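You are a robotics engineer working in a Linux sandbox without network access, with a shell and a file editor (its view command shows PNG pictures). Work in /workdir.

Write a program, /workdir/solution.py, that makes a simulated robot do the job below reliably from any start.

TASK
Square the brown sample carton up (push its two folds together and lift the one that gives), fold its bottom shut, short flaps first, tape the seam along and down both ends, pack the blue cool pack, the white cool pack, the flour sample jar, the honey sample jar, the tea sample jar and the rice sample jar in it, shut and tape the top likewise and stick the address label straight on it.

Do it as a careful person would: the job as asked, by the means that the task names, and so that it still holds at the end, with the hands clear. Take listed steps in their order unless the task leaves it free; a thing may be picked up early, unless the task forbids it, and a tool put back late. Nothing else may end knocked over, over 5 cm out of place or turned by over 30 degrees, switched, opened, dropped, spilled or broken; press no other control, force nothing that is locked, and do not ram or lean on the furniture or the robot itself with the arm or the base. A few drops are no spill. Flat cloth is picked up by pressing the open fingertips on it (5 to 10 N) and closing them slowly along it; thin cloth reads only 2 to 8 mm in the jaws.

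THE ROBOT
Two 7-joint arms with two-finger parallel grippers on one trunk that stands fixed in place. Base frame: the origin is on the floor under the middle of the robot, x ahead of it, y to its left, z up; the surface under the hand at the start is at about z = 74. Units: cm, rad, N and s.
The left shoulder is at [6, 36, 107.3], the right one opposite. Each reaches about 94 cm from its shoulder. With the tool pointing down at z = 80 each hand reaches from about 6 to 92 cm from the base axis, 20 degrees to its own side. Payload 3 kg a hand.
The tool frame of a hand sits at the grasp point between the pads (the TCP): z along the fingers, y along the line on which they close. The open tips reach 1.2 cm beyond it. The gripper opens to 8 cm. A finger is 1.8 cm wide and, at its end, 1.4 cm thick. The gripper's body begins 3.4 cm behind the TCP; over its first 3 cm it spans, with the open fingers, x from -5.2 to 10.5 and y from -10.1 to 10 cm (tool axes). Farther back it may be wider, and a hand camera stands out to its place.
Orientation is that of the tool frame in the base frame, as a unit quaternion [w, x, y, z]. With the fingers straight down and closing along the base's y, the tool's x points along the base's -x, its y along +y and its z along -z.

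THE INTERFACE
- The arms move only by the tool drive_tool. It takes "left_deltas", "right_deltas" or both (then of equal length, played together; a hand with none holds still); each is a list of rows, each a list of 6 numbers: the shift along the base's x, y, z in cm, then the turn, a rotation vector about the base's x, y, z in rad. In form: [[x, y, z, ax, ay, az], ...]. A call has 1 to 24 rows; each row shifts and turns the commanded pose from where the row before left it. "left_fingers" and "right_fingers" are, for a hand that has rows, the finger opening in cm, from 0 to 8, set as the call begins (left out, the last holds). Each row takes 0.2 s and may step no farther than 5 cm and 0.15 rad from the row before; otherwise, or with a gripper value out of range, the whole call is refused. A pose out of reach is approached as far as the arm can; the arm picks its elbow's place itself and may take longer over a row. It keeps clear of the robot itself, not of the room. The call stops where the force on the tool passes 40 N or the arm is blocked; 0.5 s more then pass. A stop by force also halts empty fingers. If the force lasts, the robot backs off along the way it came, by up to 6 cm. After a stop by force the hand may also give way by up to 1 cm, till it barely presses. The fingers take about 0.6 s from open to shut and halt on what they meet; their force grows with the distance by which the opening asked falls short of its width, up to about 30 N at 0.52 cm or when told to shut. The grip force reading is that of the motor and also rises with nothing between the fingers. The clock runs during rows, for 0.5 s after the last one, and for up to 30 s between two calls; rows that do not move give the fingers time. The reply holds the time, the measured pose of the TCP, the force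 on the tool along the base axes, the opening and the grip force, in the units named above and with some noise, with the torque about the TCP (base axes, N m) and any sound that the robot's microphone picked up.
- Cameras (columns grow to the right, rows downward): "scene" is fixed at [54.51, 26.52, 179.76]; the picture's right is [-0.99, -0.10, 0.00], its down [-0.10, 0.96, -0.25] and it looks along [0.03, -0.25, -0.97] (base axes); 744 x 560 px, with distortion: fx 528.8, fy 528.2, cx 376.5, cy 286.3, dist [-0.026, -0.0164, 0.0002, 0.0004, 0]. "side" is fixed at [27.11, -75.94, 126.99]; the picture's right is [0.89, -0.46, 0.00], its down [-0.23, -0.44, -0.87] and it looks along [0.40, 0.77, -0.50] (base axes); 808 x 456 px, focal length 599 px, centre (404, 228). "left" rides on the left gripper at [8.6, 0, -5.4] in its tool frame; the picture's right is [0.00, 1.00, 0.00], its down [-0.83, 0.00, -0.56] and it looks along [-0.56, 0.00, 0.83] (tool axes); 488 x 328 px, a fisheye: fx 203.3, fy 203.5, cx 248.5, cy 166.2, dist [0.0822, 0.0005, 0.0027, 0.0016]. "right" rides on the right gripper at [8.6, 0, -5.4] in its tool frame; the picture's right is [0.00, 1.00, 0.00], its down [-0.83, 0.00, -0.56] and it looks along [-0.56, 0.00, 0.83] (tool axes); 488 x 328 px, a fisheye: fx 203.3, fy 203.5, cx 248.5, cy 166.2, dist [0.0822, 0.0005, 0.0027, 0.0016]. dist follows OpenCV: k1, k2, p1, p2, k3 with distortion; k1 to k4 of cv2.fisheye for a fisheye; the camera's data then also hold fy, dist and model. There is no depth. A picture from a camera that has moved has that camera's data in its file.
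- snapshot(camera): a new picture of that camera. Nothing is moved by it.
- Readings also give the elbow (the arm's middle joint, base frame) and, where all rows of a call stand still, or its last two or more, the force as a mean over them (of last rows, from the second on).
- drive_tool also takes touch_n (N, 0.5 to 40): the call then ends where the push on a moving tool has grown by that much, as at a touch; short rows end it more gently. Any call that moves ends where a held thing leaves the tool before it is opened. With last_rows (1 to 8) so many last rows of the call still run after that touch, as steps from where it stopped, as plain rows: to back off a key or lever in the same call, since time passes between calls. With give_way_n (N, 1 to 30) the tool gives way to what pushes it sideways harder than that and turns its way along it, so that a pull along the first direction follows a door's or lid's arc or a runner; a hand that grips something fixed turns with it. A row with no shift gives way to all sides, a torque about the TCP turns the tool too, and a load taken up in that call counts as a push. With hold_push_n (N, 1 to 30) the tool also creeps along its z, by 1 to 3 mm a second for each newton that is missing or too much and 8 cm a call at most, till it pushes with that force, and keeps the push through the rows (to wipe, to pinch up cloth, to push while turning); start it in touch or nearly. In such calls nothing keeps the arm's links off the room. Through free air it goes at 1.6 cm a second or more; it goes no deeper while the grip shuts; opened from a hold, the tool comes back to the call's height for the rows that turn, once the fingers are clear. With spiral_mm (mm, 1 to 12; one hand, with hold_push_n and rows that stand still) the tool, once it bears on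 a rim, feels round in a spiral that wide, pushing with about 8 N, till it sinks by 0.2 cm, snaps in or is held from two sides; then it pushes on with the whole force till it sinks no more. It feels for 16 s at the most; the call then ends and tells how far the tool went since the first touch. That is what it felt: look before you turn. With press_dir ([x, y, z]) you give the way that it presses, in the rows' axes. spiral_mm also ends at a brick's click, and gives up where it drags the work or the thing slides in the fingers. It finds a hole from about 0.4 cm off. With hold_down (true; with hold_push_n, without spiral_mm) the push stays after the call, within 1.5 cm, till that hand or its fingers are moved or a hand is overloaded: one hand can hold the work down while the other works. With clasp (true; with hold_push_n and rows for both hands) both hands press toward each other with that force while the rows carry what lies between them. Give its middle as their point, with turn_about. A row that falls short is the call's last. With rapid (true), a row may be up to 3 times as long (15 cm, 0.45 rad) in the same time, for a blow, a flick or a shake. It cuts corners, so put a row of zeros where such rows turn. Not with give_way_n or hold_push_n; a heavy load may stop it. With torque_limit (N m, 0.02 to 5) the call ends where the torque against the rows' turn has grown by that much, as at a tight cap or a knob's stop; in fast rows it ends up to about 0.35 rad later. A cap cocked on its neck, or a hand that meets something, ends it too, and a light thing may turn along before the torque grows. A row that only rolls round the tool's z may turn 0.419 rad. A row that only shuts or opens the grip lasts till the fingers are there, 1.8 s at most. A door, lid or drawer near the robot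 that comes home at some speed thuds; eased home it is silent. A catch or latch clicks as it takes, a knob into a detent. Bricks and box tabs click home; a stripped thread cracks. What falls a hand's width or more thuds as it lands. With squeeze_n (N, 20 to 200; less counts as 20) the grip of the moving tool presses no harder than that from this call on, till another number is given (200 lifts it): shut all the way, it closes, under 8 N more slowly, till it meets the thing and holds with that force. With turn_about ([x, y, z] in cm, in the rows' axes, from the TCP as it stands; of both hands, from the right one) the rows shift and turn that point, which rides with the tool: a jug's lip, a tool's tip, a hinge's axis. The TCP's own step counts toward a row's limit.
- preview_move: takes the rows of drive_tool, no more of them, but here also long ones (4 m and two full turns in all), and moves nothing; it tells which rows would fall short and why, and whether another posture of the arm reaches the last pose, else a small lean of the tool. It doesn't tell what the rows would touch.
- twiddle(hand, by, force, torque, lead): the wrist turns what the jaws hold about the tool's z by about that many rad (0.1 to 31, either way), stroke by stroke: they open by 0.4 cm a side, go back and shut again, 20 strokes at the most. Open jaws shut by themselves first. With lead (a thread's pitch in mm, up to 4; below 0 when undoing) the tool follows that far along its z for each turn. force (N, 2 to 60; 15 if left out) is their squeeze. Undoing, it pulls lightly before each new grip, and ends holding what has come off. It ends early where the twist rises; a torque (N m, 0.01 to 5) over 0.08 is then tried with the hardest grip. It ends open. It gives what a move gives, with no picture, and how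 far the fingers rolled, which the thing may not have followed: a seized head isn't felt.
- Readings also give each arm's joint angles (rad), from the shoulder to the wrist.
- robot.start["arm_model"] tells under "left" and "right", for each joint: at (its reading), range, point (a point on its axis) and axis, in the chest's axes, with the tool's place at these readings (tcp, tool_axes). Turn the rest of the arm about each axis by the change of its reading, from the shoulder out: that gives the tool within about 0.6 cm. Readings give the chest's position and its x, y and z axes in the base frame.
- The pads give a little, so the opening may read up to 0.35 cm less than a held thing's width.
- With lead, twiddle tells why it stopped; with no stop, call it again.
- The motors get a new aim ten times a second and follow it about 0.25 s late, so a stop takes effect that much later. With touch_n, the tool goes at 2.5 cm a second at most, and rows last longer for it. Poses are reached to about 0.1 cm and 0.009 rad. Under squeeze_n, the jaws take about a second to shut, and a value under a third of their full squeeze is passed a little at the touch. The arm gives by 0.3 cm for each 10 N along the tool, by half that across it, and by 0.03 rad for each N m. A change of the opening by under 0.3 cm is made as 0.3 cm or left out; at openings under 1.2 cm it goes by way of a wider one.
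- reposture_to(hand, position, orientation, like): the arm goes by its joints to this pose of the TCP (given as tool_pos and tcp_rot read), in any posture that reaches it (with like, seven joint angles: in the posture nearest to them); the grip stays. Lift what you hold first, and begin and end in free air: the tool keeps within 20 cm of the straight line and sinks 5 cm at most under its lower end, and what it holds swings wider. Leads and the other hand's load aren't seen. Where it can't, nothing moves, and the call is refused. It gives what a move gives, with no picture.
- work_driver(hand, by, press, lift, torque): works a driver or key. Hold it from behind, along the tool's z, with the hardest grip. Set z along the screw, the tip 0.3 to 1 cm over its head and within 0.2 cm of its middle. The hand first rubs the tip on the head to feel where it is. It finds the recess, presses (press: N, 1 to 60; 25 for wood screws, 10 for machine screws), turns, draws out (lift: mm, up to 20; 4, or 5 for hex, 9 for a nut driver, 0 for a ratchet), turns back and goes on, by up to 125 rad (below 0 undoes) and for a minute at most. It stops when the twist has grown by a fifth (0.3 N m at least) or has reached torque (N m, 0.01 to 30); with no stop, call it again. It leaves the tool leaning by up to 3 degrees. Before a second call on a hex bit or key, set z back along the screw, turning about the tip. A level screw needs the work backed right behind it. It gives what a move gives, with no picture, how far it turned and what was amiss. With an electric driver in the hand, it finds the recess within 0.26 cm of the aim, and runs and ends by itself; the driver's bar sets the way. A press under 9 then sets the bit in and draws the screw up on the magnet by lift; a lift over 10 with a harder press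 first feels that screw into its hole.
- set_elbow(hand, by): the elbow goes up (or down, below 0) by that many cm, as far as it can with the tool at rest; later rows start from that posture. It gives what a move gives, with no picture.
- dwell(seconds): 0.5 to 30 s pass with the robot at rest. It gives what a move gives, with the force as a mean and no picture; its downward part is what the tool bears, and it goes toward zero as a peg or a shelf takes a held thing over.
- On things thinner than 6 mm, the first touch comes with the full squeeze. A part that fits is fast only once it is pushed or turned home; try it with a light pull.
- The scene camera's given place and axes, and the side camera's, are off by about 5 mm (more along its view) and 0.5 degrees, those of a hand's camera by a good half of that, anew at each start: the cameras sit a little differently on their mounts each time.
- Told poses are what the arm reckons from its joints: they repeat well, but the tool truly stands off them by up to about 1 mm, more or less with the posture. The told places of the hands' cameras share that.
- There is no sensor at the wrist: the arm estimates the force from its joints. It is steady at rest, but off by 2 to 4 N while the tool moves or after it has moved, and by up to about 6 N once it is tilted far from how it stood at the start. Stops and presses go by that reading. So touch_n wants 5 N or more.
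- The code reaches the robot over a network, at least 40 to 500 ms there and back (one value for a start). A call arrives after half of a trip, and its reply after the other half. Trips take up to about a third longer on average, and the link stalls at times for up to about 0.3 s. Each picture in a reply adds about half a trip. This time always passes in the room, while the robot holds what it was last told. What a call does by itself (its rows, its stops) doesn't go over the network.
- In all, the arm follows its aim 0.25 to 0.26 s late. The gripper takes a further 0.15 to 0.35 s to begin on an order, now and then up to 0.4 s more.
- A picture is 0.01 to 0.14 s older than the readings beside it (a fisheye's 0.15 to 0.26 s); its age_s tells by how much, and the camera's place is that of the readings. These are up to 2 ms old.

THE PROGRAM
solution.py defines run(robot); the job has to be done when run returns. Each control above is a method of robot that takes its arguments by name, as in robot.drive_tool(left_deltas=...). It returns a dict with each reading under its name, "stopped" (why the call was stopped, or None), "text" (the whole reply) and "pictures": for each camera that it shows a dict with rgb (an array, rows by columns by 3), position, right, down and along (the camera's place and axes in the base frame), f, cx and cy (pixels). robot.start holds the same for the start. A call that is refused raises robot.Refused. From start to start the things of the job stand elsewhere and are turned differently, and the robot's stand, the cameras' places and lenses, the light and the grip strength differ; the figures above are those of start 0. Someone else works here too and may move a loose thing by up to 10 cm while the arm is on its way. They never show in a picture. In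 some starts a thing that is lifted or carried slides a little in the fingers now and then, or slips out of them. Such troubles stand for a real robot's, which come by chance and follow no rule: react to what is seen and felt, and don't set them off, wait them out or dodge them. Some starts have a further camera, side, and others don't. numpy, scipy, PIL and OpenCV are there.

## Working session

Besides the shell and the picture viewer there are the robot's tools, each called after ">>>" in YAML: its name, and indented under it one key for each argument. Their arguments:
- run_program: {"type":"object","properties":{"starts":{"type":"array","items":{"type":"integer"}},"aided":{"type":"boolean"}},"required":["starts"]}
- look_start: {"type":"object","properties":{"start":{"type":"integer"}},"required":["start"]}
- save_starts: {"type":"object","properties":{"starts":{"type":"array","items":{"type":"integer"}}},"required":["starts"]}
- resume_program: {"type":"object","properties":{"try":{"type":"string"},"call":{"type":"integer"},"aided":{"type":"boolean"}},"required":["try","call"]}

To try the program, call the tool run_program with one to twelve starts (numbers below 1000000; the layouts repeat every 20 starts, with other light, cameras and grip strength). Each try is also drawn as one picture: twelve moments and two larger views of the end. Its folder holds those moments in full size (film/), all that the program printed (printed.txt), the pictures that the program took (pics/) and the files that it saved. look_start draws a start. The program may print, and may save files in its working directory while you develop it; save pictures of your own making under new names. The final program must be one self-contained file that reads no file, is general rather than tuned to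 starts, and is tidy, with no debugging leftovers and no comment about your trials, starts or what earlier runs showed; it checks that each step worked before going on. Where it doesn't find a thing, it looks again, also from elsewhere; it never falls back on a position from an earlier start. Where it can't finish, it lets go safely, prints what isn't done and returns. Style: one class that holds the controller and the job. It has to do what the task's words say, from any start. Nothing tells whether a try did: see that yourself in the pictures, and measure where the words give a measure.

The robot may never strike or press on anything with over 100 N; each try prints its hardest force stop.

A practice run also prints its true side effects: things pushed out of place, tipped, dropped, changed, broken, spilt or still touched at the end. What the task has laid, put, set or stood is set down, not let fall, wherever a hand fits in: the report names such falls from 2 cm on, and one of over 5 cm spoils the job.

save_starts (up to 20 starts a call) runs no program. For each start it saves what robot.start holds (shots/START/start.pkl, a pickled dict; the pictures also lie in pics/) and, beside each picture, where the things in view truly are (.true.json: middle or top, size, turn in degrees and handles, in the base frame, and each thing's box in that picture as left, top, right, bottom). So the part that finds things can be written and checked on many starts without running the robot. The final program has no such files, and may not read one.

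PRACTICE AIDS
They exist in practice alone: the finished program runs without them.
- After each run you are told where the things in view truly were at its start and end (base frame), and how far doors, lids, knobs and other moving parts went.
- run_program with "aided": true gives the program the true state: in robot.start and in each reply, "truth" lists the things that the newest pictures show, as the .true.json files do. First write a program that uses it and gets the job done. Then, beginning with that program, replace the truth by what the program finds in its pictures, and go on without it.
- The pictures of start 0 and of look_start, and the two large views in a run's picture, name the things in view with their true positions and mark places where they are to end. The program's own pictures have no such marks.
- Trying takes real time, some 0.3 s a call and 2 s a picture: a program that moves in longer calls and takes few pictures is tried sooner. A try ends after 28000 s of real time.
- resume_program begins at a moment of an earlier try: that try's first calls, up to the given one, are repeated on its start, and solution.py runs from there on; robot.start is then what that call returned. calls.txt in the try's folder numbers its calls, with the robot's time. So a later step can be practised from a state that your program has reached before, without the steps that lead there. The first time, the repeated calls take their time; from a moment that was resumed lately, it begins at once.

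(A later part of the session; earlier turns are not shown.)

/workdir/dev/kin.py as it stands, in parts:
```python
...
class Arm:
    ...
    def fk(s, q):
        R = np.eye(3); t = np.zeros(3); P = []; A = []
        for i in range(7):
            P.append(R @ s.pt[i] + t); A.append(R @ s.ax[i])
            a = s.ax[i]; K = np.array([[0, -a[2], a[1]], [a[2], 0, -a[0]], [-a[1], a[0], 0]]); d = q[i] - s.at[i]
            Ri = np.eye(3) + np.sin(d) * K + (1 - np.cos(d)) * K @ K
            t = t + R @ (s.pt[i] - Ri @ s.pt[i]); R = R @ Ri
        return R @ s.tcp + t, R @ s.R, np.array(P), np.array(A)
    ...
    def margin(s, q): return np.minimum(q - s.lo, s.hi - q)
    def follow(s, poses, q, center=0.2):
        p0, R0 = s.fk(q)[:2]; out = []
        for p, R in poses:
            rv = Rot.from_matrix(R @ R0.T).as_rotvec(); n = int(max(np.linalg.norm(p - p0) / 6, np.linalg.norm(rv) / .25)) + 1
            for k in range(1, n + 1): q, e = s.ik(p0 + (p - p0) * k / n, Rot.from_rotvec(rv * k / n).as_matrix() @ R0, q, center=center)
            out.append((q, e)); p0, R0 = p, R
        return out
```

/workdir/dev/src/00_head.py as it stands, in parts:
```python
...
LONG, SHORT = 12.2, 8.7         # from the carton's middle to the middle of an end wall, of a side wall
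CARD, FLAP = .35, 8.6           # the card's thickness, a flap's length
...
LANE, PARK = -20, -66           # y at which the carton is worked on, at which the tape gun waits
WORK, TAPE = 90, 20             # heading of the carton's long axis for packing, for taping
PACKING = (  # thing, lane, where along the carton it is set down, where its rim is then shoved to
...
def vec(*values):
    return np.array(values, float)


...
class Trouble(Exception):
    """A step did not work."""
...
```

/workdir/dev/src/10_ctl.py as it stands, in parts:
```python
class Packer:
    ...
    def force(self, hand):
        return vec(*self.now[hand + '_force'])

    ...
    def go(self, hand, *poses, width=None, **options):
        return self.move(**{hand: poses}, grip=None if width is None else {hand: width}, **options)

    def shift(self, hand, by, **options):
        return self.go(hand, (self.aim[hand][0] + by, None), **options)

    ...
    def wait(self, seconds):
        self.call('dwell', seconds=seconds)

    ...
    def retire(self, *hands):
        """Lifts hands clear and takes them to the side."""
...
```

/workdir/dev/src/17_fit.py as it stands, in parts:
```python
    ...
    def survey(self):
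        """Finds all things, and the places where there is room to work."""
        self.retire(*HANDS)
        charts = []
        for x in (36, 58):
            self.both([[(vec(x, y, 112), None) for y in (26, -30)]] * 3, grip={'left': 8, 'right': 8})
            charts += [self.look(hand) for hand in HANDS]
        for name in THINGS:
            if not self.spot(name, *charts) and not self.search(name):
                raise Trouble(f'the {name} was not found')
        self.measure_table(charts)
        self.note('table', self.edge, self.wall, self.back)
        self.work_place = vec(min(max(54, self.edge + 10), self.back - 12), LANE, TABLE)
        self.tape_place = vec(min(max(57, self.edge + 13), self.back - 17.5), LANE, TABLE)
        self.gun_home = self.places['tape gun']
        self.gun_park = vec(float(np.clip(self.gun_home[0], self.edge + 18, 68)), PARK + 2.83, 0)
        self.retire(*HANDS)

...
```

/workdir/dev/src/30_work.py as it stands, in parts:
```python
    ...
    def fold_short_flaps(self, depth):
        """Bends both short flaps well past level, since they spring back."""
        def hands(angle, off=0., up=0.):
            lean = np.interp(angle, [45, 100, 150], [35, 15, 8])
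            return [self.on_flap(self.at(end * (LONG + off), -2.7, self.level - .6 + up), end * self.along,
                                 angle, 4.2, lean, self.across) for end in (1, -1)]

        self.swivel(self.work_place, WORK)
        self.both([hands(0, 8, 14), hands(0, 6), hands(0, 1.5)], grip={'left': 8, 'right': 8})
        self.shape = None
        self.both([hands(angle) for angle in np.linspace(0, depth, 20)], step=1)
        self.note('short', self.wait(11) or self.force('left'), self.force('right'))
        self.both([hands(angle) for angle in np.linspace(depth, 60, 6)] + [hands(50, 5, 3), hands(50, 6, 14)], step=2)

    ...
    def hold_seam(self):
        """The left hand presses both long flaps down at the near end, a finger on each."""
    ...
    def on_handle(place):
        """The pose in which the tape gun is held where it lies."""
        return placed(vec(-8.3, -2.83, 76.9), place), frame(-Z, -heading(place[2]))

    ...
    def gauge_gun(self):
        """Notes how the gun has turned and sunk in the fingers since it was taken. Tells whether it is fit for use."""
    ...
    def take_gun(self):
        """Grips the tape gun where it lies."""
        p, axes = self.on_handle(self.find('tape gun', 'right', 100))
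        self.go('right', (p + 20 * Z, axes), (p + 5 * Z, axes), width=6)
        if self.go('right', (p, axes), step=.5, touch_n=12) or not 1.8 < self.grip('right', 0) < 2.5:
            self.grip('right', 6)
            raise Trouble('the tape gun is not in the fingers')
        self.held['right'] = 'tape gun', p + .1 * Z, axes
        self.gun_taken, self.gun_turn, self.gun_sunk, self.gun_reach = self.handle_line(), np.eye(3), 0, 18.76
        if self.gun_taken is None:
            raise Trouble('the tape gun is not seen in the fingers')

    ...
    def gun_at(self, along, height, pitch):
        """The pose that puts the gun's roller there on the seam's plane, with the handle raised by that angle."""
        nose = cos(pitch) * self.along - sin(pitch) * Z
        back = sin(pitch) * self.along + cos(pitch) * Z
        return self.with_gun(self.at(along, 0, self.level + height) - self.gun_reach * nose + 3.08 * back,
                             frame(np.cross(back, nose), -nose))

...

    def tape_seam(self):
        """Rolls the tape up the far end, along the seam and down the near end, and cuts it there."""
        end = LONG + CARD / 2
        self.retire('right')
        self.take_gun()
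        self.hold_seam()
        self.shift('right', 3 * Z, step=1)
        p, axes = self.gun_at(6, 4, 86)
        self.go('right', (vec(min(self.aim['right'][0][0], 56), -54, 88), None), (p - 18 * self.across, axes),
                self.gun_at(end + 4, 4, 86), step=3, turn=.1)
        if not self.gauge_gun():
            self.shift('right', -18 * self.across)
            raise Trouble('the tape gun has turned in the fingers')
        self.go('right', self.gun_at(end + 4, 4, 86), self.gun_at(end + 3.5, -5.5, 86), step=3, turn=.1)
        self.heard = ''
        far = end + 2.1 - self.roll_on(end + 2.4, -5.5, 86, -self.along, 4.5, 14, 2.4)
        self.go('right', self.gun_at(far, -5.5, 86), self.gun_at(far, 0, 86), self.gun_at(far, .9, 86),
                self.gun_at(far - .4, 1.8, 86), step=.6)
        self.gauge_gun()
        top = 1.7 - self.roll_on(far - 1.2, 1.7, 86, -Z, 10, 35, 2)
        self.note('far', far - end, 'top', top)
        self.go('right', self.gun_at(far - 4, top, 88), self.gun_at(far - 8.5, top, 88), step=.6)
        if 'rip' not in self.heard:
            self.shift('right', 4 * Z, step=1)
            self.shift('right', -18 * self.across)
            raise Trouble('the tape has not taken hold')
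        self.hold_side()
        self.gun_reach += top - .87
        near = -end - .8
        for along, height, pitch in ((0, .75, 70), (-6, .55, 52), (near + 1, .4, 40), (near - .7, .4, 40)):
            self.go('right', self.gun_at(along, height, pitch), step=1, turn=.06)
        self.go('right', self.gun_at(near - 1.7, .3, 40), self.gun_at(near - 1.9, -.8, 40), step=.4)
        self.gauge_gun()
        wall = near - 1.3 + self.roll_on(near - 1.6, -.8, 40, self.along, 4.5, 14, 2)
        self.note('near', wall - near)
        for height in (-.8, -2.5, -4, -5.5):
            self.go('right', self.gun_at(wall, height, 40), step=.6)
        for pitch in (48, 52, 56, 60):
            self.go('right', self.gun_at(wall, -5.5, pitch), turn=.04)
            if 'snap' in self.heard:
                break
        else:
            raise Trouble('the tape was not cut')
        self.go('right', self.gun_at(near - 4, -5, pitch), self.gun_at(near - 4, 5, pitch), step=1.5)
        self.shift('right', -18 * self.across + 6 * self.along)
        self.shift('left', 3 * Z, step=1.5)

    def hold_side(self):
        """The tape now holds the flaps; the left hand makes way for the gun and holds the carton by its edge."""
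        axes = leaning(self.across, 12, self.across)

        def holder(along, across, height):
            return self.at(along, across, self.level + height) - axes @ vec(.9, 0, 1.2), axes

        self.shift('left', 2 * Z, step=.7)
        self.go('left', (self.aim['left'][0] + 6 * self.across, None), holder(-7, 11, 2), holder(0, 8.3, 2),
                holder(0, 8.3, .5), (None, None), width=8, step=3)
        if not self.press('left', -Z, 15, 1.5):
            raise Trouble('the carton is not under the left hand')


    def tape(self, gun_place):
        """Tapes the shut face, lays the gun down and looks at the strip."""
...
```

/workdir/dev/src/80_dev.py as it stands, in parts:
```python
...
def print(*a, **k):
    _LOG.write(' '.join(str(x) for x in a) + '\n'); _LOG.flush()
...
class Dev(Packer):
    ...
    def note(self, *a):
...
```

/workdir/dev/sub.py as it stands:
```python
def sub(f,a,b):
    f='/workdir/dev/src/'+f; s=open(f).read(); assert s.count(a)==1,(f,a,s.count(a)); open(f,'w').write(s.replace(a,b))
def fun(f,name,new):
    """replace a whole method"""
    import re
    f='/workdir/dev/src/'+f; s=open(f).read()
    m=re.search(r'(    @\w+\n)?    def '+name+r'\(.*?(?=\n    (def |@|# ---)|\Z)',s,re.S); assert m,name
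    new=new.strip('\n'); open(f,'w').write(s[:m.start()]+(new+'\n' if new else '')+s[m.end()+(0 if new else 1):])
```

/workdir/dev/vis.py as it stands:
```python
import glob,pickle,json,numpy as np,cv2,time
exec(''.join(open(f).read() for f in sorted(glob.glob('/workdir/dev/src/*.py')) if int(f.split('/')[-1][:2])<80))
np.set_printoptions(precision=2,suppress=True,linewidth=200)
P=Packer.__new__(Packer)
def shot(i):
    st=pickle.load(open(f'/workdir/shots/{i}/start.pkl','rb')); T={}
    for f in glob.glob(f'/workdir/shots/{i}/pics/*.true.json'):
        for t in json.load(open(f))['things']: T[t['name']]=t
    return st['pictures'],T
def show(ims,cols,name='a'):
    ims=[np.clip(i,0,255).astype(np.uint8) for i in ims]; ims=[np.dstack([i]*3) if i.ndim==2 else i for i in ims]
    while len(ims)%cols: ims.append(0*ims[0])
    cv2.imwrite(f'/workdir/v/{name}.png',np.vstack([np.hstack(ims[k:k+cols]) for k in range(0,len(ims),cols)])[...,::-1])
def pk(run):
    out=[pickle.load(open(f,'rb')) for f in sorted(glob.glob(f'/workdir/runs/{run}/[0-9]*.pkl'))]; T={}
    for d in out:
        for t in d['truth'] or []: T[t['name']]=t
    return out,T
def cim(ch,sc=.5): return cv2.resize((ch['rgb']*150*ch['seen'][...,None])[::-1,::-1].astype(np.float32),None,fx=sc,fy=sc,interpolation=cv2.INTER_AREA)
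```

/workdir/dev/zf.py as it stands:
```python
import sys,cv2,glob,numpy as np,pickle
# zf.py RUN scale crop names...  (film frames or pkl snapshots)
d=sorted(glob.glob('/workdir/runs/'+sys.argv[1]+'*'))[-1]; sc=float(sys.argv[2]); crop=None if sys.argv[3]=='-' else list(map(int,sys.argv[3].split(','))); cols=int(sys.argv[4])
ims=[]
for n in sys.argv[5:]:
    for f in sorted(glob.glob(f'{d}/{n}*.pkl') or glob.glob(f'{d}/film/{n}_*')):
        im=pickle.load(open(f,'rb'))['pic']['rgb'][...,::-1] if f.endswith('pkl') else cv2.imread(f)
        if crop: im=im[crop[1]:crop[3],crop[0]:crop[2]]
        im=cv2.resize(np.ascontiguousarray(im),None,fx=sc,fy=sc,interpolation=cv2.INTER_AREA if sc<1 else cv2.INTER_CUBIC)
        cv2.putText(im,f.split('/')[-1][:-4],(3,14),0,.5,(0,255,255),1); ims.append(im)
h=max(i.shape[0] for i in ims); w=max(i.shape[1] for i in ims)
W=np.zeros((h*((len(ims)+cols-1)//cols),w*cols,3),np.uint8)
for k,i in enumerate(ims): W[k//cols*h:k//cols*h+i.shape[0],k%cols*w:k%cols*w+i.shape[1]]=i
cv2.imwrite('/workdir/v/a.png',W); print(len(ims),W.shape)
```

```bash
cd /workdir/runs; for d in 054_start4 052_start1 052_start6 054_start5; do [ -d $d ] || continue; echo "## $d"; grep -B18 -A1 "note far" $d/log.txt | sed -E 's/^\[([0-9]+)\] [0-9]+s [a-z0-9]+ R\[([0-9.]*),[^ ]* /\2/; s/ w2\.(.)g([0-9]*).*G\[[^,]*,([^,]*),[^ ]*/w\1G\3/; s/ (fb|kb|lb|rb|ft|kt|lt|rt|lw)=[0-9]+//g; s/   note gauge.*/G/' | cut -c1-50 | tr '\n' ' ' | sed 's/--/\n/g'; echo; done; ls | tr '\n' ' ' | tail -c 400
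```

```text
## 054_start4
G 72.0F[-2,1,-2]w2G1.7 71.0F[-1,3,-2]w2G1.7 70.7F[-1,3,-1]w2G1.8 70.4F[-1,2,-2]w2G1.8 70.1F[0,3,-1]w2G1.7 69.9F[2,4,-3]w2G1.7 69.8F[2,5,-3]w2G1.7 69.7F[2,5,-3]w2G1.7 69.3F[0,3,-3]w2G1.8 | ~rip,rip 68.9F[-3,3,-2]w2G1.7 G 68.2F[-2,2,-1]w2G1.7 68.2F[-2,3,0]w2G1.8 68.2F[-3,3,-1]w2G1.8 68.1F[-3,3,6]w2G1.7 | ~rip 68.2F[-3,2,6]w2G1.8 68.2F[-4,3,8]w2G1.7    note far 0.6178720235131827 top 0.7142857142857 61.9F[0,3,6]w2G1.7 | ~rip,rip 
 72.0F[-4,4,-1]w2G1.7 71.1F[-3,4,0]w2G1.7 70.8F[-4,4,-1]w2G1.7 70.4F[-4,5,-2]w2G1.7 70.1F[-1,4,-2]w2G1.7 70.1F[0,5,-2]w2G1.7 69.9F[0,5,-3]w2G1.8 69.9F[0,6,-3]w2G1.7 69.4F[-3,1,-2]w2G1.7 | ~rip,rip 69.1F[-1,2,-2]w2G1.7 G 68.4F[-1,1,-1]w2G1.7 68.3F[-2,1,-2]w2G1.7 68.4F[-2,2,-2]w2G1.7 68.4F[-2,3,-2]w2G1.7 68.3F[-2,3,1]w2G1.7 | ~rip 68.4F[-2,4,8]w2G1.7 68.4F[-1,3,10]w2G1.7    note far 0.7364779697456942 top 0.2199999999999 62.2F[-2,2,12]w2G1.7 | ~rip,rip 
## 052_start1
71.6F[9,0,-4]w2G1.8 71.5F[9,0,-5]w2G1.8 71.3F[9,1,-4]w2G1.8 71.1F[9,0,-6]w2G1.9 70.9F[9,1,-5]w2G1.8 70.8F[10,1,-4]w3G1.9 70.7F[10,2,-4]w3G1.9 70.6F[10,2,-4]w3G2.0 70.5F[9,2,-5]w3G2.0 70.4F[10,1,-5]w3G2.0 70.4F[9,2,-6]w3G2.0 | ~rip,rip 69.9F[6,0,-5]w2G1.8 | ~rip G 69.1F[5,-1,-3]w2G1.8 69.0F[6,-1,-3]w2G1.7 69.1F[6,-1,2]w2G1.8 69.1F[7,-1,4]w2G1.8 69.1F[7,-1,6]w2G1.8    note far -0.006874636301898107 top 0.6428571428 65.0F[7,0,6]w2G1.7 | ~rip,rip 
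## 052_start6

## 054_start5
G 73.5F[1,-5,-5]w2G1.8 72.5F[2,-4,-5]w2G1.7 72.2F[2,-4,-5]w2G1.7 71.9F[2,-4,-5]w2G1.7 71.7F[4,-2,-5]w2G1.7 71.6F[4,-2,-5]w2G1.7 71.5F[4,-2,-5]w2G1.7 71.5F[4,-2,-5]w2G1.7 71.4F[5,-2,-4]w2G1.8 71.0F[4,-2,-4]w2G1.8 | ~rip,rip 70.6F[2,-4,-6]w2G1.7 G 69.8F[2,-3,-6]w2G1.7 69.8F[2,-3,-5]w2G1.8 69.8F[2,-4,-5]w2G1.7 69.8F[3,-3,2]w2G1.8 | ~rip 69.8F[3,-4,4]w2G1.8    note far 0.7613449905182001 top 0.8028571428571 63.6F[3,-5,5]w2G1.7 | ~rip,rip 
 G 73.6F[1,-5,-6]w2G1.7 72.5F[2,-5,-5]w2G1.8 72.2F[1,-4,-6]w2G1.7 71.9F[2,-4,-6]w2G1.7 71.7F[3,-3,-6]w2G1.7 71.5F[4,-2,-7]w2G1.7 71.4F[5,-2,-6]w2G1.8 71.1F[2,-5,-6]w2G1.7 | ~rip,rip 70.7F[3,-5,-7]w2G1.7 G 69.9F[3,-5,-6]w2G1.8 69.9F[4,-5,-6]w2G1.8 69.9F[2,-5,-6]w2G1.8 69.9F[2,-6,-6]w2G1.7 69.9F[2,-5,-2]w2G1.7 | ~rip 69.9F[2,-5,2]w2G1.7 69.9F[2,-5,4]w2G1.7    note far 0.8673676434117983 top 0.3685714285714 63.7F[4,-4,6]w2G1.8 | ~rip,rip 
 038_start6 039_start9 040_start9 041_start9 042_start9 043_start9 044_start9 045_start9 046_start9 047_start2 048_start0 048_start1 048_start2 048_start6 049_start6 050_start6 051_start2 052_start0 052_start1 052_start2 052_start6 053_start0 053_start1 053_start6 054_start10 054_start3 054_start4 054_start5 054_start7 054_start8 055_start5 056_start5 057_start10 057_start11 057_start8 058_start8 
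```

```bash
cd /workdir/dev; ls ../runs/058_start8/*.pkl | xargs -n1 basename | tr '\n' ' '; python3 zf.py 058_start8 1.6 - 2 $(ls ../runs/058_start8/*_tape_right.pkl | head -3 | xargs -n1 basename | cut -c1-3)
```

```text
136_tape_right.pkl 140_tape_right.pkl 154_tape_right.pkl 182_tape_right.pkl 225_tape_right.pkl 252_tape_right.pkl 266_tape_right.pkl 272_tape_right.pkl 275_tape_right.pkl 277_end_side.pkl state_tape.pkl 3 (1050, 1562, 3)
```

View /workdir/v/a.png

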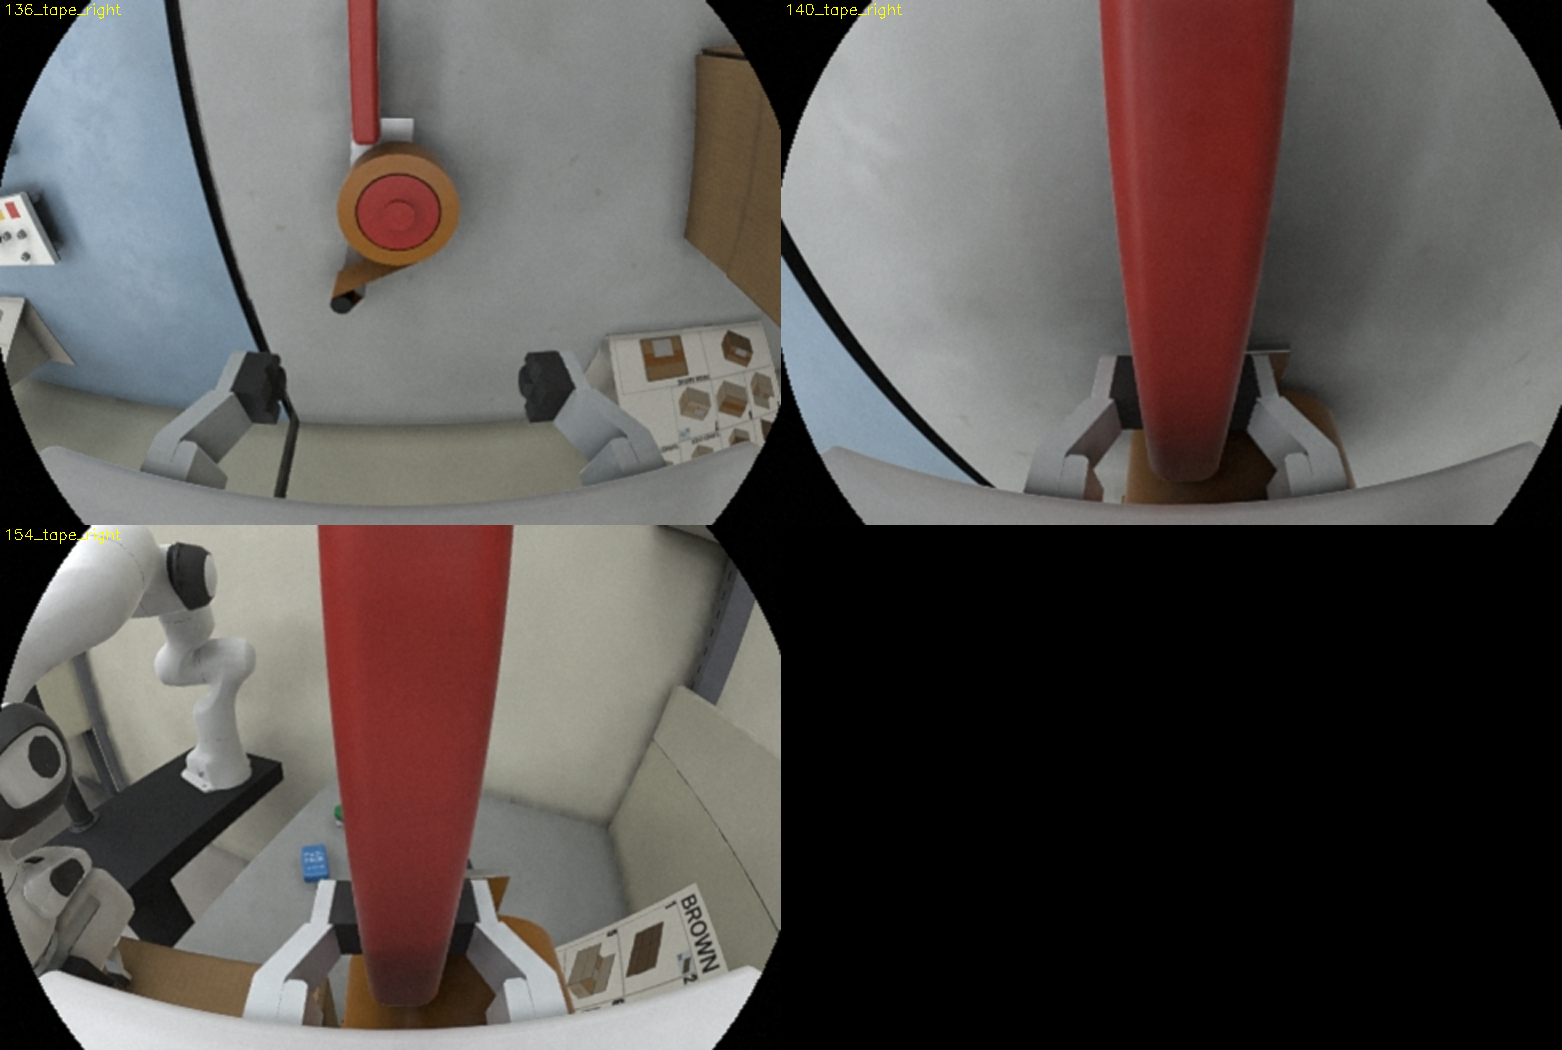

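```bash
cd /workdir/dev; cat > t6.py <<'E'
from vis import *
from kin import Arm
st=pickle.load(open('/workdir/shots/8/start.pkl','rb'))
class R: start=st
p=Packer(R); A=Arm(st['arm_model']['right'])
d=pickle.load(open('/workdir/runs/058_start8/225_tape_right.pkl','rb')); q0=np.array(d['read']['right_joint angles']); print(q0, d['read']['right_elbow'])
p.gun_reach=17.76
def seg(a,b,c,d_):
    t=np.linspace(0,1,30)[:,None]; return np.linalg.norm((a+t*(b-a))[:,None]-(c+t*(d_-c))[None],axis=2).min()
for x0,yaw in ((57,20),(53.5,20),(48.5,20),(50,30),(52,40)):
  for lev in (92.9,84.6):
    p.middle,p.yaw,p.level=vec(x0,-20,74),yaw,lev
    out=''
    q=q0
    for pitch in (40,30,20,10):
        poses=[p.gun_at(-15,0,pitch),p.gun_at(-13.2,-4.5,pitch)]
        r=A.follow(poses,q); q=r[0][0]
        m=min(A.margin(x[0]).min() for x in r); k=A.margin(r[0][0]).argmin()+1
        gaps=[]
        for (pp,ax),(qq,e) in zip(poses,r):
            Pj=A.fk(qq)[2]; he=pp+ax[:,0]*11.7
            gaps.append((seg(pp,he,vec(6,-44,107.3),vec(6,-15,107.3)),seg(pp,he,Pj[1],Pj[3])))
        g=np.min(gaps,0)
        out+=f' | p{pitch} m{m:.2f}q{k} e{max(x[1] for x in r):.2f} sh{g[0]:.0f} ua{g[1]:.0f}'
    print(x0,yaw,lev,out)
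E
python3 t6.py; grep -E "^\[(22[5-9]|25[0-3])\]" ../runs/058_start8/log.txt | cut -c1-120 | head -3; python3 zf.py 058_start8 1 - 2 277
```

```text
[-0.56 -0.19  0.1   2.68  0.88  2.04 -0.4 ] [8.1, -36.41, 139.9]
57 20 92.9  | p40 m0.37q4 e0.00 sh19 ua17 | p30 m0.32q4 e0.00 sh15 ua14 | p20 m0.29q4 e0.00 sh12 ua12 | p10 m0.27q4 e0.00 sh12 ua12
57 20 84.6  | p40 m0.38q4 e0.00 sh18 ua18 | p30 m0.34q4 e0.00 sh15 ua16 | p20 m0.32q4 e0.00 sh15 ua15 | p10 m0.33q4 e0.00 sh18 ua18
53.5 20 92.9  | p40 m0.28q4 e0.00 sh16 ua14 | p30 m0.24q4 e0.00 sh11 ua11 | p20 m0.21q4 e0.00 sh9 ua9 | p10 m0.19q4 e0.00 sh9 ua9
53.5 20 84.6  | p40 m0.28q4 e0.00 sh14 ua15 | p30 m0.25q4 e0.00 sh12 ua12 | p20 m0.24q4 e0.00 sh13 ua13 | p10 m0.24q4 e0.00 sh16 ua16
48.5 20 92.9  | p40 m0.18q4 e0.00 sh11 ua9 | p30 m0.21q4 e0.00 sh7 ua4 | p20 m0.21q4 e0.00 sh4 ua3 | p10 m0.21q4 e0.00 sh6 ua7
48.5 20 84.6  | p40 m0.15q4 e0.00 sh9 ua10 | p30 m0.13q4 e0.00 sh8 ua8 | p20 m0.11q4 e0.00 sh10 ua10 | p10 m0.12q4 e0.00 sh15 ua15
50 30 92.9  | p40 m0.40q4 e0.00 sh15 ua13 | p30 m0.36q4 e0.00 sh11 ua10 | p20 m0.33q4 e0.00 sh8 ua9 | p10 m0.32q4 e0.00 sh9 ua11
50 30 84.6  | p40 m0.39q4 e0.00 sh13 ua13 | p30 m0.36q4 e0.00 sh12 ua12 | p20 m0.35q4 e0.00 sh13 ua13 | p10 m0.36q4 e0.00 sh16 ua17
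52 40 92.9  | p40 m0.66q4 e0.00 sh20 ua17 | p30 m0.63q4 e0.00 sh16 ua17 | p20 m0.60q4 e0.00 sh14 ua17 | p10 m0.59q4 e0.00 sh15 ua18
52 40 84.6  | p40 m0.65q4 e0.00 sh19 ua18 | p30 m0.63q4 e0.00 sh17 ua19 | p20 m0.62q4 e0.00 sh17 ua20 | p10 m0.62q4 e0.00 sh20 ua23
[226] 401s tape R[31.4,-29.2,106.1] F[2,0,-4] w2.2g28 C[54.6,-12.1,87.6]y-160t90 G[-4.6,1.7,-0.2]t90 fb=90 kb=90 lb=90 r
[227] 403s tape R[31.6,-29.2,106.0] F[1,-1,-6] w2.2g28 C[54.6,-12.1,87.6]y-160t90 G[-4.6,1.8,-0.1]t90 fb=90 kb=90 lb=90 
[228] 404s tape R[31.7,-29.2,106.1] F[2,0,-5] w2.2g28 C[54.6,-12.1,87.6]y-160t90 G[-4.5,1.8,-0.2]t90 fb=90 kb=90 lb=90 r
1 (456, 1616, 3)
```

View /workdir/runs/058_start8/film.png

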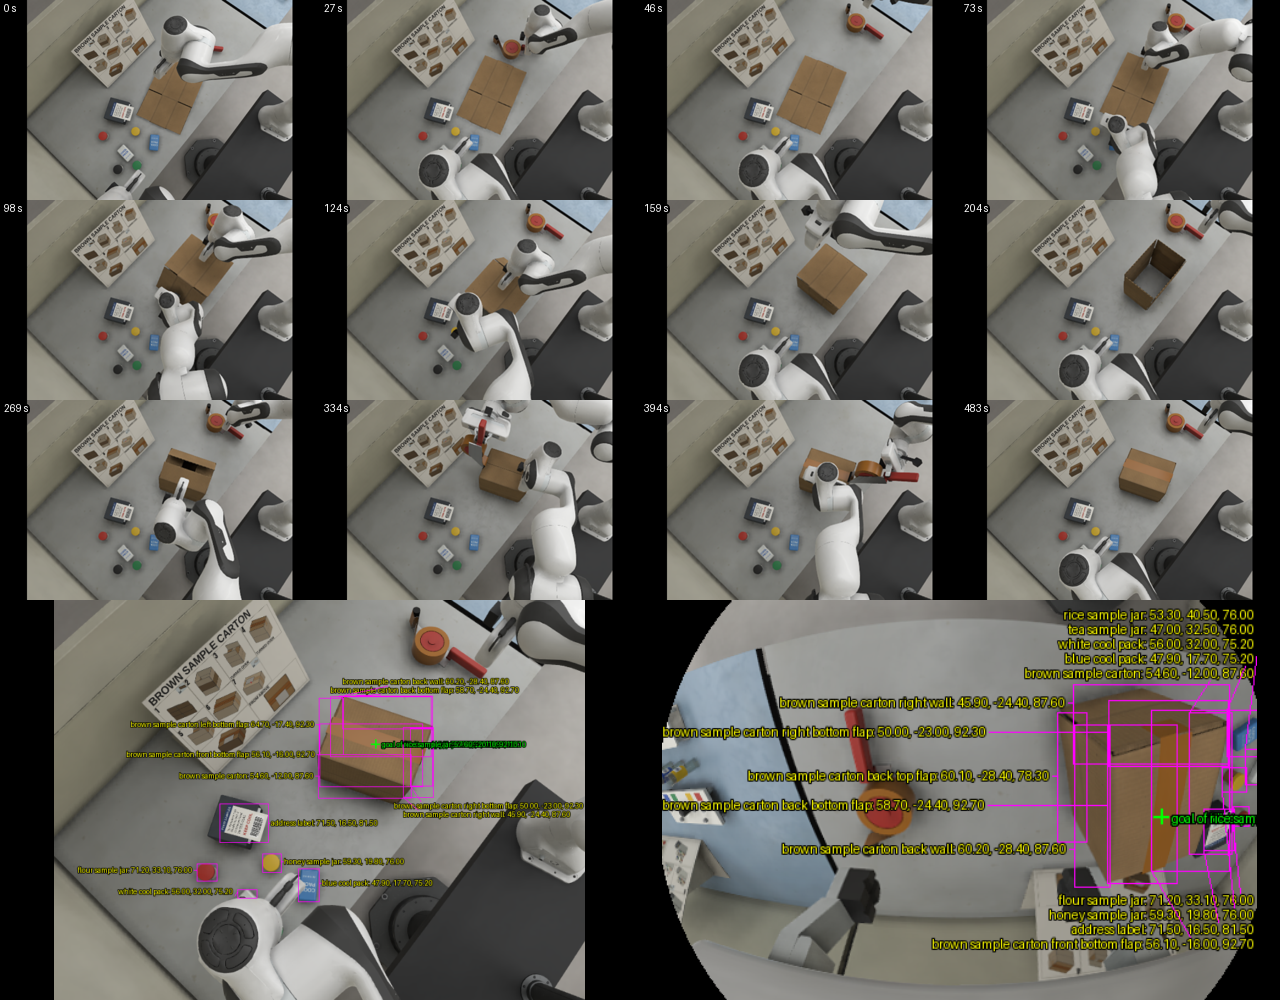

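```bash
cd /workdir/dev; python3 - <<'E'
from sub import *
sub('00_head.py',"WORK, TAPE = 90, 20 ","WORK, TAPE = 90, 32 ")
sub('17_fit.py',"self.back - 17.5), LANE","self.back - 16.5), LANE")
sub('30_work.py',"vec(-8.3, -2.83, 76.9)","vec(-7.4, -2.83, 76.9)")
sub('30_work.py',"np.eye(3), 0, 18.76","np.eye(3), 0, 17.86")
fun('30_work.py','roll_on','''
    def roll_on(self, along, height, pitch, way, newtons, reach):
        """Feels for the carton with the roller, from that place on, till the tape takes hold. Tells how far it went."""
        start, axes = self.gun_at(along, height, pitch)
        self.go('right', (start, axes), (None, None), (None, None), step=.3)
        rest, rips = self.force('right'), self.heard.count('rip')
        for gone in np.arange(.2, reach, .2):
            self.go('right', (start + gone * way, None), (None, None), (None, None))
            if self.heard.count('rip') > rips or (rest - self.force('right')) @ way > newtons:
                break
        return gone
''')
fun('30_work.py','tape_seam','''
    def tape_seam(self):
        """Rolls the tape up the far end, along the seam and down the near end, and cuts it there.

        The gun gives in the fingers at little more than the push that the tape needs, and the push then fades. So on the
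        ends the roller is steered ever deeper.
        """
        end = LONG + CARD / 2
        self.retire('right')
        self.take_gun()
        self.hold_seam()
        self.shift('right', 3 * Z, step=1)
        p, axes = self.gun_at(6, 4, 86)
        self.go('right', (vec(min(self.aim['right'][0][0], 56), -54, 88), None), (p - 18 * self.across, axes),
                self.gun_at(end + 4, 4, 86), step=3, turn=.1)
        if not self.gauge_gun():
            self.shift('right', -18 * self.across)
            raise Trouble('the tape gun has turned in the fingers')
        self.go('right', self.gun_at(end + 4, 4, 86), self.gun_at(end + 3.5, -4.5, 86), step=3, turn=.1)
        self.heard = ''
        far = end + 2.4 - self.roll_on(end + 2.4, -4.5, 86, -self.along, 5.5, 2.1)
        self.go('right', self.gun_at(far - .3, -4.5, 86), self.gun_at(far - .9, -.4, 86), self.gun_at(far - .2, .9, 86),
                self.gun_at(far - .4, 1.8, 86), step=.5)
        self.note('rips far', self.heard.count('rip'), round(far - end, 1))
        self.gauge_gun()
        self.heard = ''
        top = 1.45 - self.roll_on(end - .6, 1.7, 86, -Z, 7, 2)
        self.go('right', self.gun_at(end - .6, top, 86), self.gun_at(end - 3, top, 88), self.gun_at(end - 7.6, top, 88),
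                step=.6)
        if 'rip' not in self.heard:
            self.shift('right', 4 * Z, step=1)
            self.shift('right', -18 * self.across)
            raise Trouble('the tape has not taken hold')
        self.hold_side()
        self.gun_reach += top - .87
        near = -end - .8
        self.go('right', *[self.gun_at(*spot) for spot in ((0, .75, 70), (-6, .55, 52), (near + 1, .4, 40))],
                step=1, turn=.06)
        self.note('rips top', self.heard.count('rip'), round(top, 1))
        self.go('right', *[self.gun_at(*spot) for spot in ((near - .7, .4, 40), (near - 1.9, .3, 40), (near - 2.2, -.8, 22))],
                step=.5, turn=.06)
        self.gauge_gun()
        self.heard = ''
        wall = near - 1.2 + self.roll_on(near - 1.2, -.8, 22, self.along, 6, 2.3)
        self.go('right', self.gun_at(wall + .2, -.8, 22), self.gun_at(wall + .8, -4.3, 22), step=.5)
        self.note('rips near', self.heard.count('rip'), self.heard.count('snap'), round(wall - near, 1))
        self.go('right', self.gun_at(wall + .3, -4.6, 40), turn=.05)
        for pitch in range(44, 63, 3):
            self.heard = ''
            self.go('right', self.gun_at(wall + .3, -4.6, pitch), turn=.04)
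            if 'snap' in self.heard:
                break
        else:
            raise Trouble('the tape was not cut')
        self.go('right', self.gun_at(near - 4, -4.4, pitch), self.gun_at(near - 4, 5, pitch), step=1.5)
        self.shift('right', -18 * self.across + 6 * self.along)
        self.shift('left', 3 * Z, step=1.5)
''')
sub('30_work.py',"            raise Trouble('the carton is not under the left hand')\n\n\n","            raise Trouble('the carton is not under the left hand')\n\n")
sub('30_work.py',"self.note('short', self.wait(11) or self.force('left'), self.force('right'))","self.wait(11)")
E
./b notruth until=place
```

```text
(no output)
```

>>> run_program:
  starts: [3,6,12]
  aided: true

```text
start 3: the program ran to its end; ended at 289 s after 157 calls; force stops 0; side effects: out gun is still touched; picture: runs/059_start3/film.png
truly, at the start (base frame, cm): brown sample carton middle [51.5, -12.4, 74.2], turned -85.0 degrees; blue cool pack middle [37.8, 26.5, 75.2], turned -98.0 degrees; brown sample carton inside top [47.0, -12.7, 82.8], turned -85.0 degrees; white cool pack middle [56.4, 29.9, 75.2], turned -107.0 degrees; flour sample jar middle [41.9, 7.2, 76.0], turned -113.0 degrees; honey sample jar middle [41.5, 15.2, 76.0], turned 114.0 degrees; tea sample jar middle [50.7, 9.7, 76.0], turned -150.0 degrees; rice sample jar middle [37.1, 36.2, 76.0], turned 87.0 degrees; address label middle [61.5, 14.2, 81.5], turned -95.0 degrees; brown sample carton left wall middle [51.2, -8.9, 74.9], turned to 2.0 degrees (shut 90.0, open 0.0); brown sample carton left bottom flap middle [42.2, -9.6, 74.9], turned to 0.0 degrees (shut 90.0, open 0.0); brown sample carton front bottom flap middle [42.1, -13.1, 74.2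], turned to 0.0 degrees (shut 90.0, open 0.0); brown sample carton left top flap middle [60.2, -8.1, 74.9], turned to 0.0 degrees (shut 90.0, open 0.0); brown sample carton front top flap middle [60.8, -11.6, 74.2], turned to 0.0 degrees (shut 90.0, open 0.0); label feeder middle [64.1, 14.0, 77.7], turned -95.0 degrees; brown sample carton back wall middle [52.9, -29.3, 75.2], turned to 178.0 degrees (shut 90.0, open 0.0)
truly, at the end (base frame, cm): brown sample carton middle [52.7, -12.8, 87.6], turned -148.0 degrees; blue cool pack middle [37.8, 26.5, 75.2], turned -98.0 degrees; brown sample carton inside top [57.3, -20.1, 92.1], turned -148.0 degrees; white cool pack middle [56.4, 29.9, 75.2], turned -107.0 degrees; flour sample jar middle [41.9, 7.2, 76.0], turned -113.0 degrees; honey sample jar middle [41.5, 15.2, 76.0], turned 114.0 degrees; tea sample jar middle [50.7, 9.7, 76.0], turned -150.0 degrees; rice sample jar middle [37.1, 36.2, 76.0], turned 87.0 degrees; address label middle [61.5, 14.2, 81.5], turned -95.0 degrees; red tape gun middle [70.9, -36.2, 105.8], turned -17.0 degrees; brown sample carton right bottom flap middle [50.4, -24.6, 92.4], turned to 89.4 degrees (shut 90.0, open 0.0); brown sample carton back bottom flap middle [59.5, -24.9, 95.3], turned to 53.4 degrees (shut 90.0, open 0.0); brown sample carton front bottom flap middle [54.5, -15.7, 95.3], turned to 53.4 degrees (shut 90.0, open 0.0); brown sample carton back wall middle [61.4, -27.9, 87.6], turned to 92.3 degrees (shut 90.0, open 0.0); brown sample carton right wall middle [46.7, -26.8, 87.6], turned to 87.7 degrees (shut 90.0, open 0.0); brown sample carton left bottom flap middle [63.6, -16.0, 92.4], turned to 88.9 degrees (shut 90.0, open 0.0)
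truly, parts that move: brown sample carton left wall turns from 90 (shut) to 0 (open) degrees: 2 at the start, 2 to 135 on the way, 87.9 at the end; brown sample carton left bottom flap turns from 90 (shut) to 0 (open) degrees: 0 at the start, 0 to 144.9 on the way, 88.9 at the end; brown sample carton front bottom flap turns from 90 (shut) to 0 (open) degrees: 0 at the start, 0 to 90.3 on the way, 53.4 at the end; brown sample carton left top flap turns from 90 (shut) to 0 (open) degrees: 0 at the start, 0 to 0 on the way, -0 at the end; brown sample carton front top flap turns from 90 (shut) to 0 (open) degrees: 0 at the start, -0.6 to 1.2 on the way, 0 at the end; brown sample carton back wall turns from 90 (shut) to 0 (open) degrees: 178 at the start, 45 to 178 on the way, 92.3 at the end; brown sample carton right bottom flap turns from 90 (shut) to 0 (open) degrees: -0 at the start, -0 to 147.1 on the way, 89.4 at the end; brown sample carton right wall turns from 90 (shut) to 0 (open) degrees: 2 at the start, 2 to 135 on the way, 87.7 at the end

start 6: the program ran to its end; ended at 509 s after 273 calls; force stops 0; side effects: none; picture: runs/059_start6/film.png
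truly, at the start (base frame, cm): brown sample carton middle [43.0, -12.3, 74.2], turned -84.0 degrees; blue cool pack middle [53.6, 31.8, 75.2], turned -148.0 degrees; brown sample carton inside top [38.6, -12.7, 82.8], turned -84.0 degrees; white cool pack middle [35.4, 30.0, 75.2], turned -103.0 degrees; flour sample jar middle [29.1, 2.9, 76.0], turned 32.0 degrees; honey sample jar middle [44.6, 6.3, 76.0], turned -131.0 degrees; tea sample jar middle [28.9, 12.4, 76.0], turned 73.0 degrees; rice sample jar middle [32.7, 22.1, 76.0], turned 178.0 degrees; address label middle [56.3, 14.7, 81.5], turned -92.0 degrees; brown sample carton back top flap middle [54.1, -28.2, 75.2], turned to 0.0 degrees (shut 90.0, open 0.0); label feeder middle [58.9, 14.6, 77.7], turned -92.0 degrees; brown sample carton front top flap middle [52.4, -11.3, 74.2], turned to 0.0 degrees (shut 90.0, open 0.0); brown sample carton left top flap middle [51.6, -7.8, 74.9], turned to 0.0 degrees (shut 90.0, open 0.0); brown sample carton back wall middle [44.8, -29.2, 75.2], turned to 178.0 degrees (shut 90.0, open 0.0); brown sample carton right top flap middle [54.1, -31.7, 74.5], turned to -0.0 degrees (shut 90.0, open 0.0); leaflet middle [77.1, -18.9, 87.3], turned -98.0 degrees
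truly, at the end (base frame, cm): brown sample carton middle [45.0, -13.0, 87.6], turned -148.0 degrees; blue cool pack middle [53.6, 31.8, 75.2], turned -148.0 degrees; brown sample carton inside top [49.6, -20.4, 92.1], turned -148.0 degrees; white cool pack middle [35.4, 30.0, 75.2], turned -103.0 degrees; flour sample jar middle [29.1, 2.9, 76.0], turned 32.0 degrees; honey sample jar middle [44.6, 6.3, 76.0], turned -131.0 degrees; tea sample jar middle [28.9, 12.4, 76.0], turned 73.0 degrees; rice sample jar middle [32.7, 22.1, 76.0], turned 178.0 degrees; address label middle [56.3, 14.7, 81.5], turned -92.0 degrees; brown sample carton back bottom flap middle [51.7, -24.2, 92.7], turned to 90.0 degrees (shut 90.0, open 0.0); brown sample carton front bottom flap middle [47.3, -16.7, 92.7], turned to 90.2 degrees (shut 90.0, open 0.0); brown sample carton right bottom flap middle [42.9, -24.7, 92.3], turned to 89.9 degrees (shut 90.0, open 0.0); brown sample carton back wall middle [54.0, -27.8, 87.6], turned to 90.9 degrees (shut 90.0, open 0.0); brown sample carton left bottom flap middle [56.1, -16.2, 92.3], turned to 89.9 degrees (shut 90.0, open 0.0); brown sample carton right wall middle [39.2, -27.0, 87.6], turned to 89.1 degrees (shut 90.0, open 0.0); brown sample carton left wall middle [59.8, -13.9, 87.6], turned to 89.1 degrees (shut 90.0, open 0.0)
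truly, parts that move: brown sample carton back top flap turns from 90 (shut) to 0 (open) degrees: 0 at the start, -0.1 to 1.2 on the way, 1.2 at the end; brown sample carton front top flap turns from 90 (shut) to 0 (open) degrees: 0 at the start, -0.3 to 1 on the way, 0.4 at the end; brown sample carton left top flap turns from 90 (shut) to 0 (open) degrees: 0 at the start, 0 to 0 on the way, 0 at the end; brown sample carton back wall turns from 90 (shut) to 0 (open) degrees: 178 at the start, 45 to 178 on the way, 90.9 at the end; brown sample carton right top flap turns from 90 (shut) to 0 (open) degrees: -0 at the start, -0 to -0 on the way, -0 at the end; brown sample carton right wall turns from 90 (shut) to 0 (open) degrees: 2 at the start, 2 to 135 on the way, 89.1 at the end; brown sample carton right bottom flap turns from 90 (shut) to 0 (open) degrees: -0 at the start, -0 to 146.1 on the way, 89.9 at the end; brown sample carton back bottom flap turns from 90 (shut) to 0 (open) degrees: 0 at the start, -0.1 to 90.3 on the way, 90 at the end

start 12: the program ran to its end; ended at 328 s after 167 calls; force stops 0; side effects: out gun is still touched; picture: runs/059_start12/film.png
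truly, at the start (base frame, cm): brown sample carton middle [59.0, -8.5, 74.2], turned -90.0 degrees; blue cool pack middle [51.0, 21.5, 75.2], turned 58.0 degrees; brown sample carton inside top [54.5, -8.5, 82.8], turned -90.0 degrees; white cool pack middle [67.6, 32.5, 75.2], turned 92.0 degrees; flour sample jar middle [50.7, 12.0, 76.0], turned -178.0 degrees; honey sample jar middle [56.4, 34.5, 76.0], turned 139.0 degrees; tea sample jar middle [61.7, 8.4, 76.0], turned 8.0 degrees; rice sample jar middle [62.0, 24.7, 76.0], turned -114.0 degrees; address label middle [72.0, 16.5, 81.5], turned -90.0 degrees; brown sample carton left top flap middle [68.0, -5.0, 74.9], turned to 0.0 degrees (shut 90.0, open 0.0); brown sample carton front top flap middle [68.4, -8.5, 74.2], turned to 0.0 degrees (shut 90.0, open 0.0); brown sample carton left wall middle [59.0, -5.0, 74.9], turned to 2.0 degrees (shut 90.0, open 0.0); brown sample carton back top flap middle [68.4, -25.5, 75.2], turned to 0.0 degrees (shut 90.0, open 0.0); brown sample carton back wall middle [59.0, -25.5, 75.2], turned to 178.0 degrees (shut 90.0, open 0.0); label feeder middle [74.6, 16.5, 77.7], turned -90.0 degrees; brown sample carton left bottom flap middle [50.0, -5.0, 74.9], turned to 0.0 degrees (shut 90.0, open 0.0)
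truly, at the end (base frame, cm): brown sample carton middle [52.4, -12.9, 87.6], turned -147.0 degrees; blue cool pack middle [51.0, 21.5, 75.2], turned 58.0 degrees; brown sample carton inside top [57.1, -20.1, 92.1], turned -147.0 degrees; white cool pack middle [67.6, 32.5, 75.2], turned 92.0 degrees; flour sample jar middle [50.7, 12.0, 76.0], turned -178.0 degrees; honey sample jar middle [56.4, 34.5, 76.0], turned 139.0 degrees; tea sample jar middle [61.7, 8.4, 76.0], turned 8.0 degrees; rice sample jar middle [62.0, 24.7, 76.0], turned -114.0 degrees; address label middle [72.0, 16.5, 81.5], turned -90.0 degrees; red tape gun middle [71.1, -36.8, 104.9], turned -18.0 degrees; brown sample carton right bottom flap middle [50.5, -24.5, 92.4], turned to 89.2 degrees (shut 90.0, open 0.0); brown sample carton front bottom flap middle [54.3, -15.8, 95.3], turned to 53.4 degrees (shut 90.0, open 0.0); brown sample carton back bottom flap middle [59.8, -24.6, 95.3], turned to 53.4 degrees (shut 90.0, open 0.0); brown sample carton back wall middle [61.7, -27.5, 87.6], turned to 90.9 degrees (shut 90.0, open 0.0); brown sample carton right wall middle [46.8, -26.9, 87.6], turned to 89.1 degrees (shut 90.0, open 0.0); brown sample carton left bottom flap middle [63.6, -15.8, 92.4], turned to 88.8 degrees (shut 90.0, open 0.0)
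truly, parts that move: brown sample carton left top flap turns from 90 (shut) to 0 (open) degrees: 0 at the start, 0 to 0 on the way, 0 at the end; brown sample carton front top flap turns from 90 (shut) to 0 (open) degrees: 0 at the start, -1 to 1 on the way, -0.4 at the end; brown sample carton left wall turns from 90 (shut) to 0 (open) degrees: 2 at the start, 2 to 135 on the way, 89.5 at the end; brown sample carton back top flap turns from 90 (shut) to 0 (open) degrees: 0 at the start, 0 to 1.8 on the way, 1.8 at the end; brown sample carton back wall turns from 90 (shut) to 0 (open) degrees: 178 at the start, 45 to 178 on the way, 90.9 at the end; brown sample carton left bottom flap turns from 90 (shut) to 0 (open) degrees: 0 at the start, 0 to 146.2 on the way, 88.8 at the end; brown sample carton front bottom flap turns from 90 (shut) to 0 (open) degrees: 0 at the start, 0 to 90.3 on the way, 53.4 at the end; brown sample carton right bottom flap turns from 90 (shut) to 0 (open) degrees: -0 at the start, -0 to 146.8 on the way, 89.2 at the end
```

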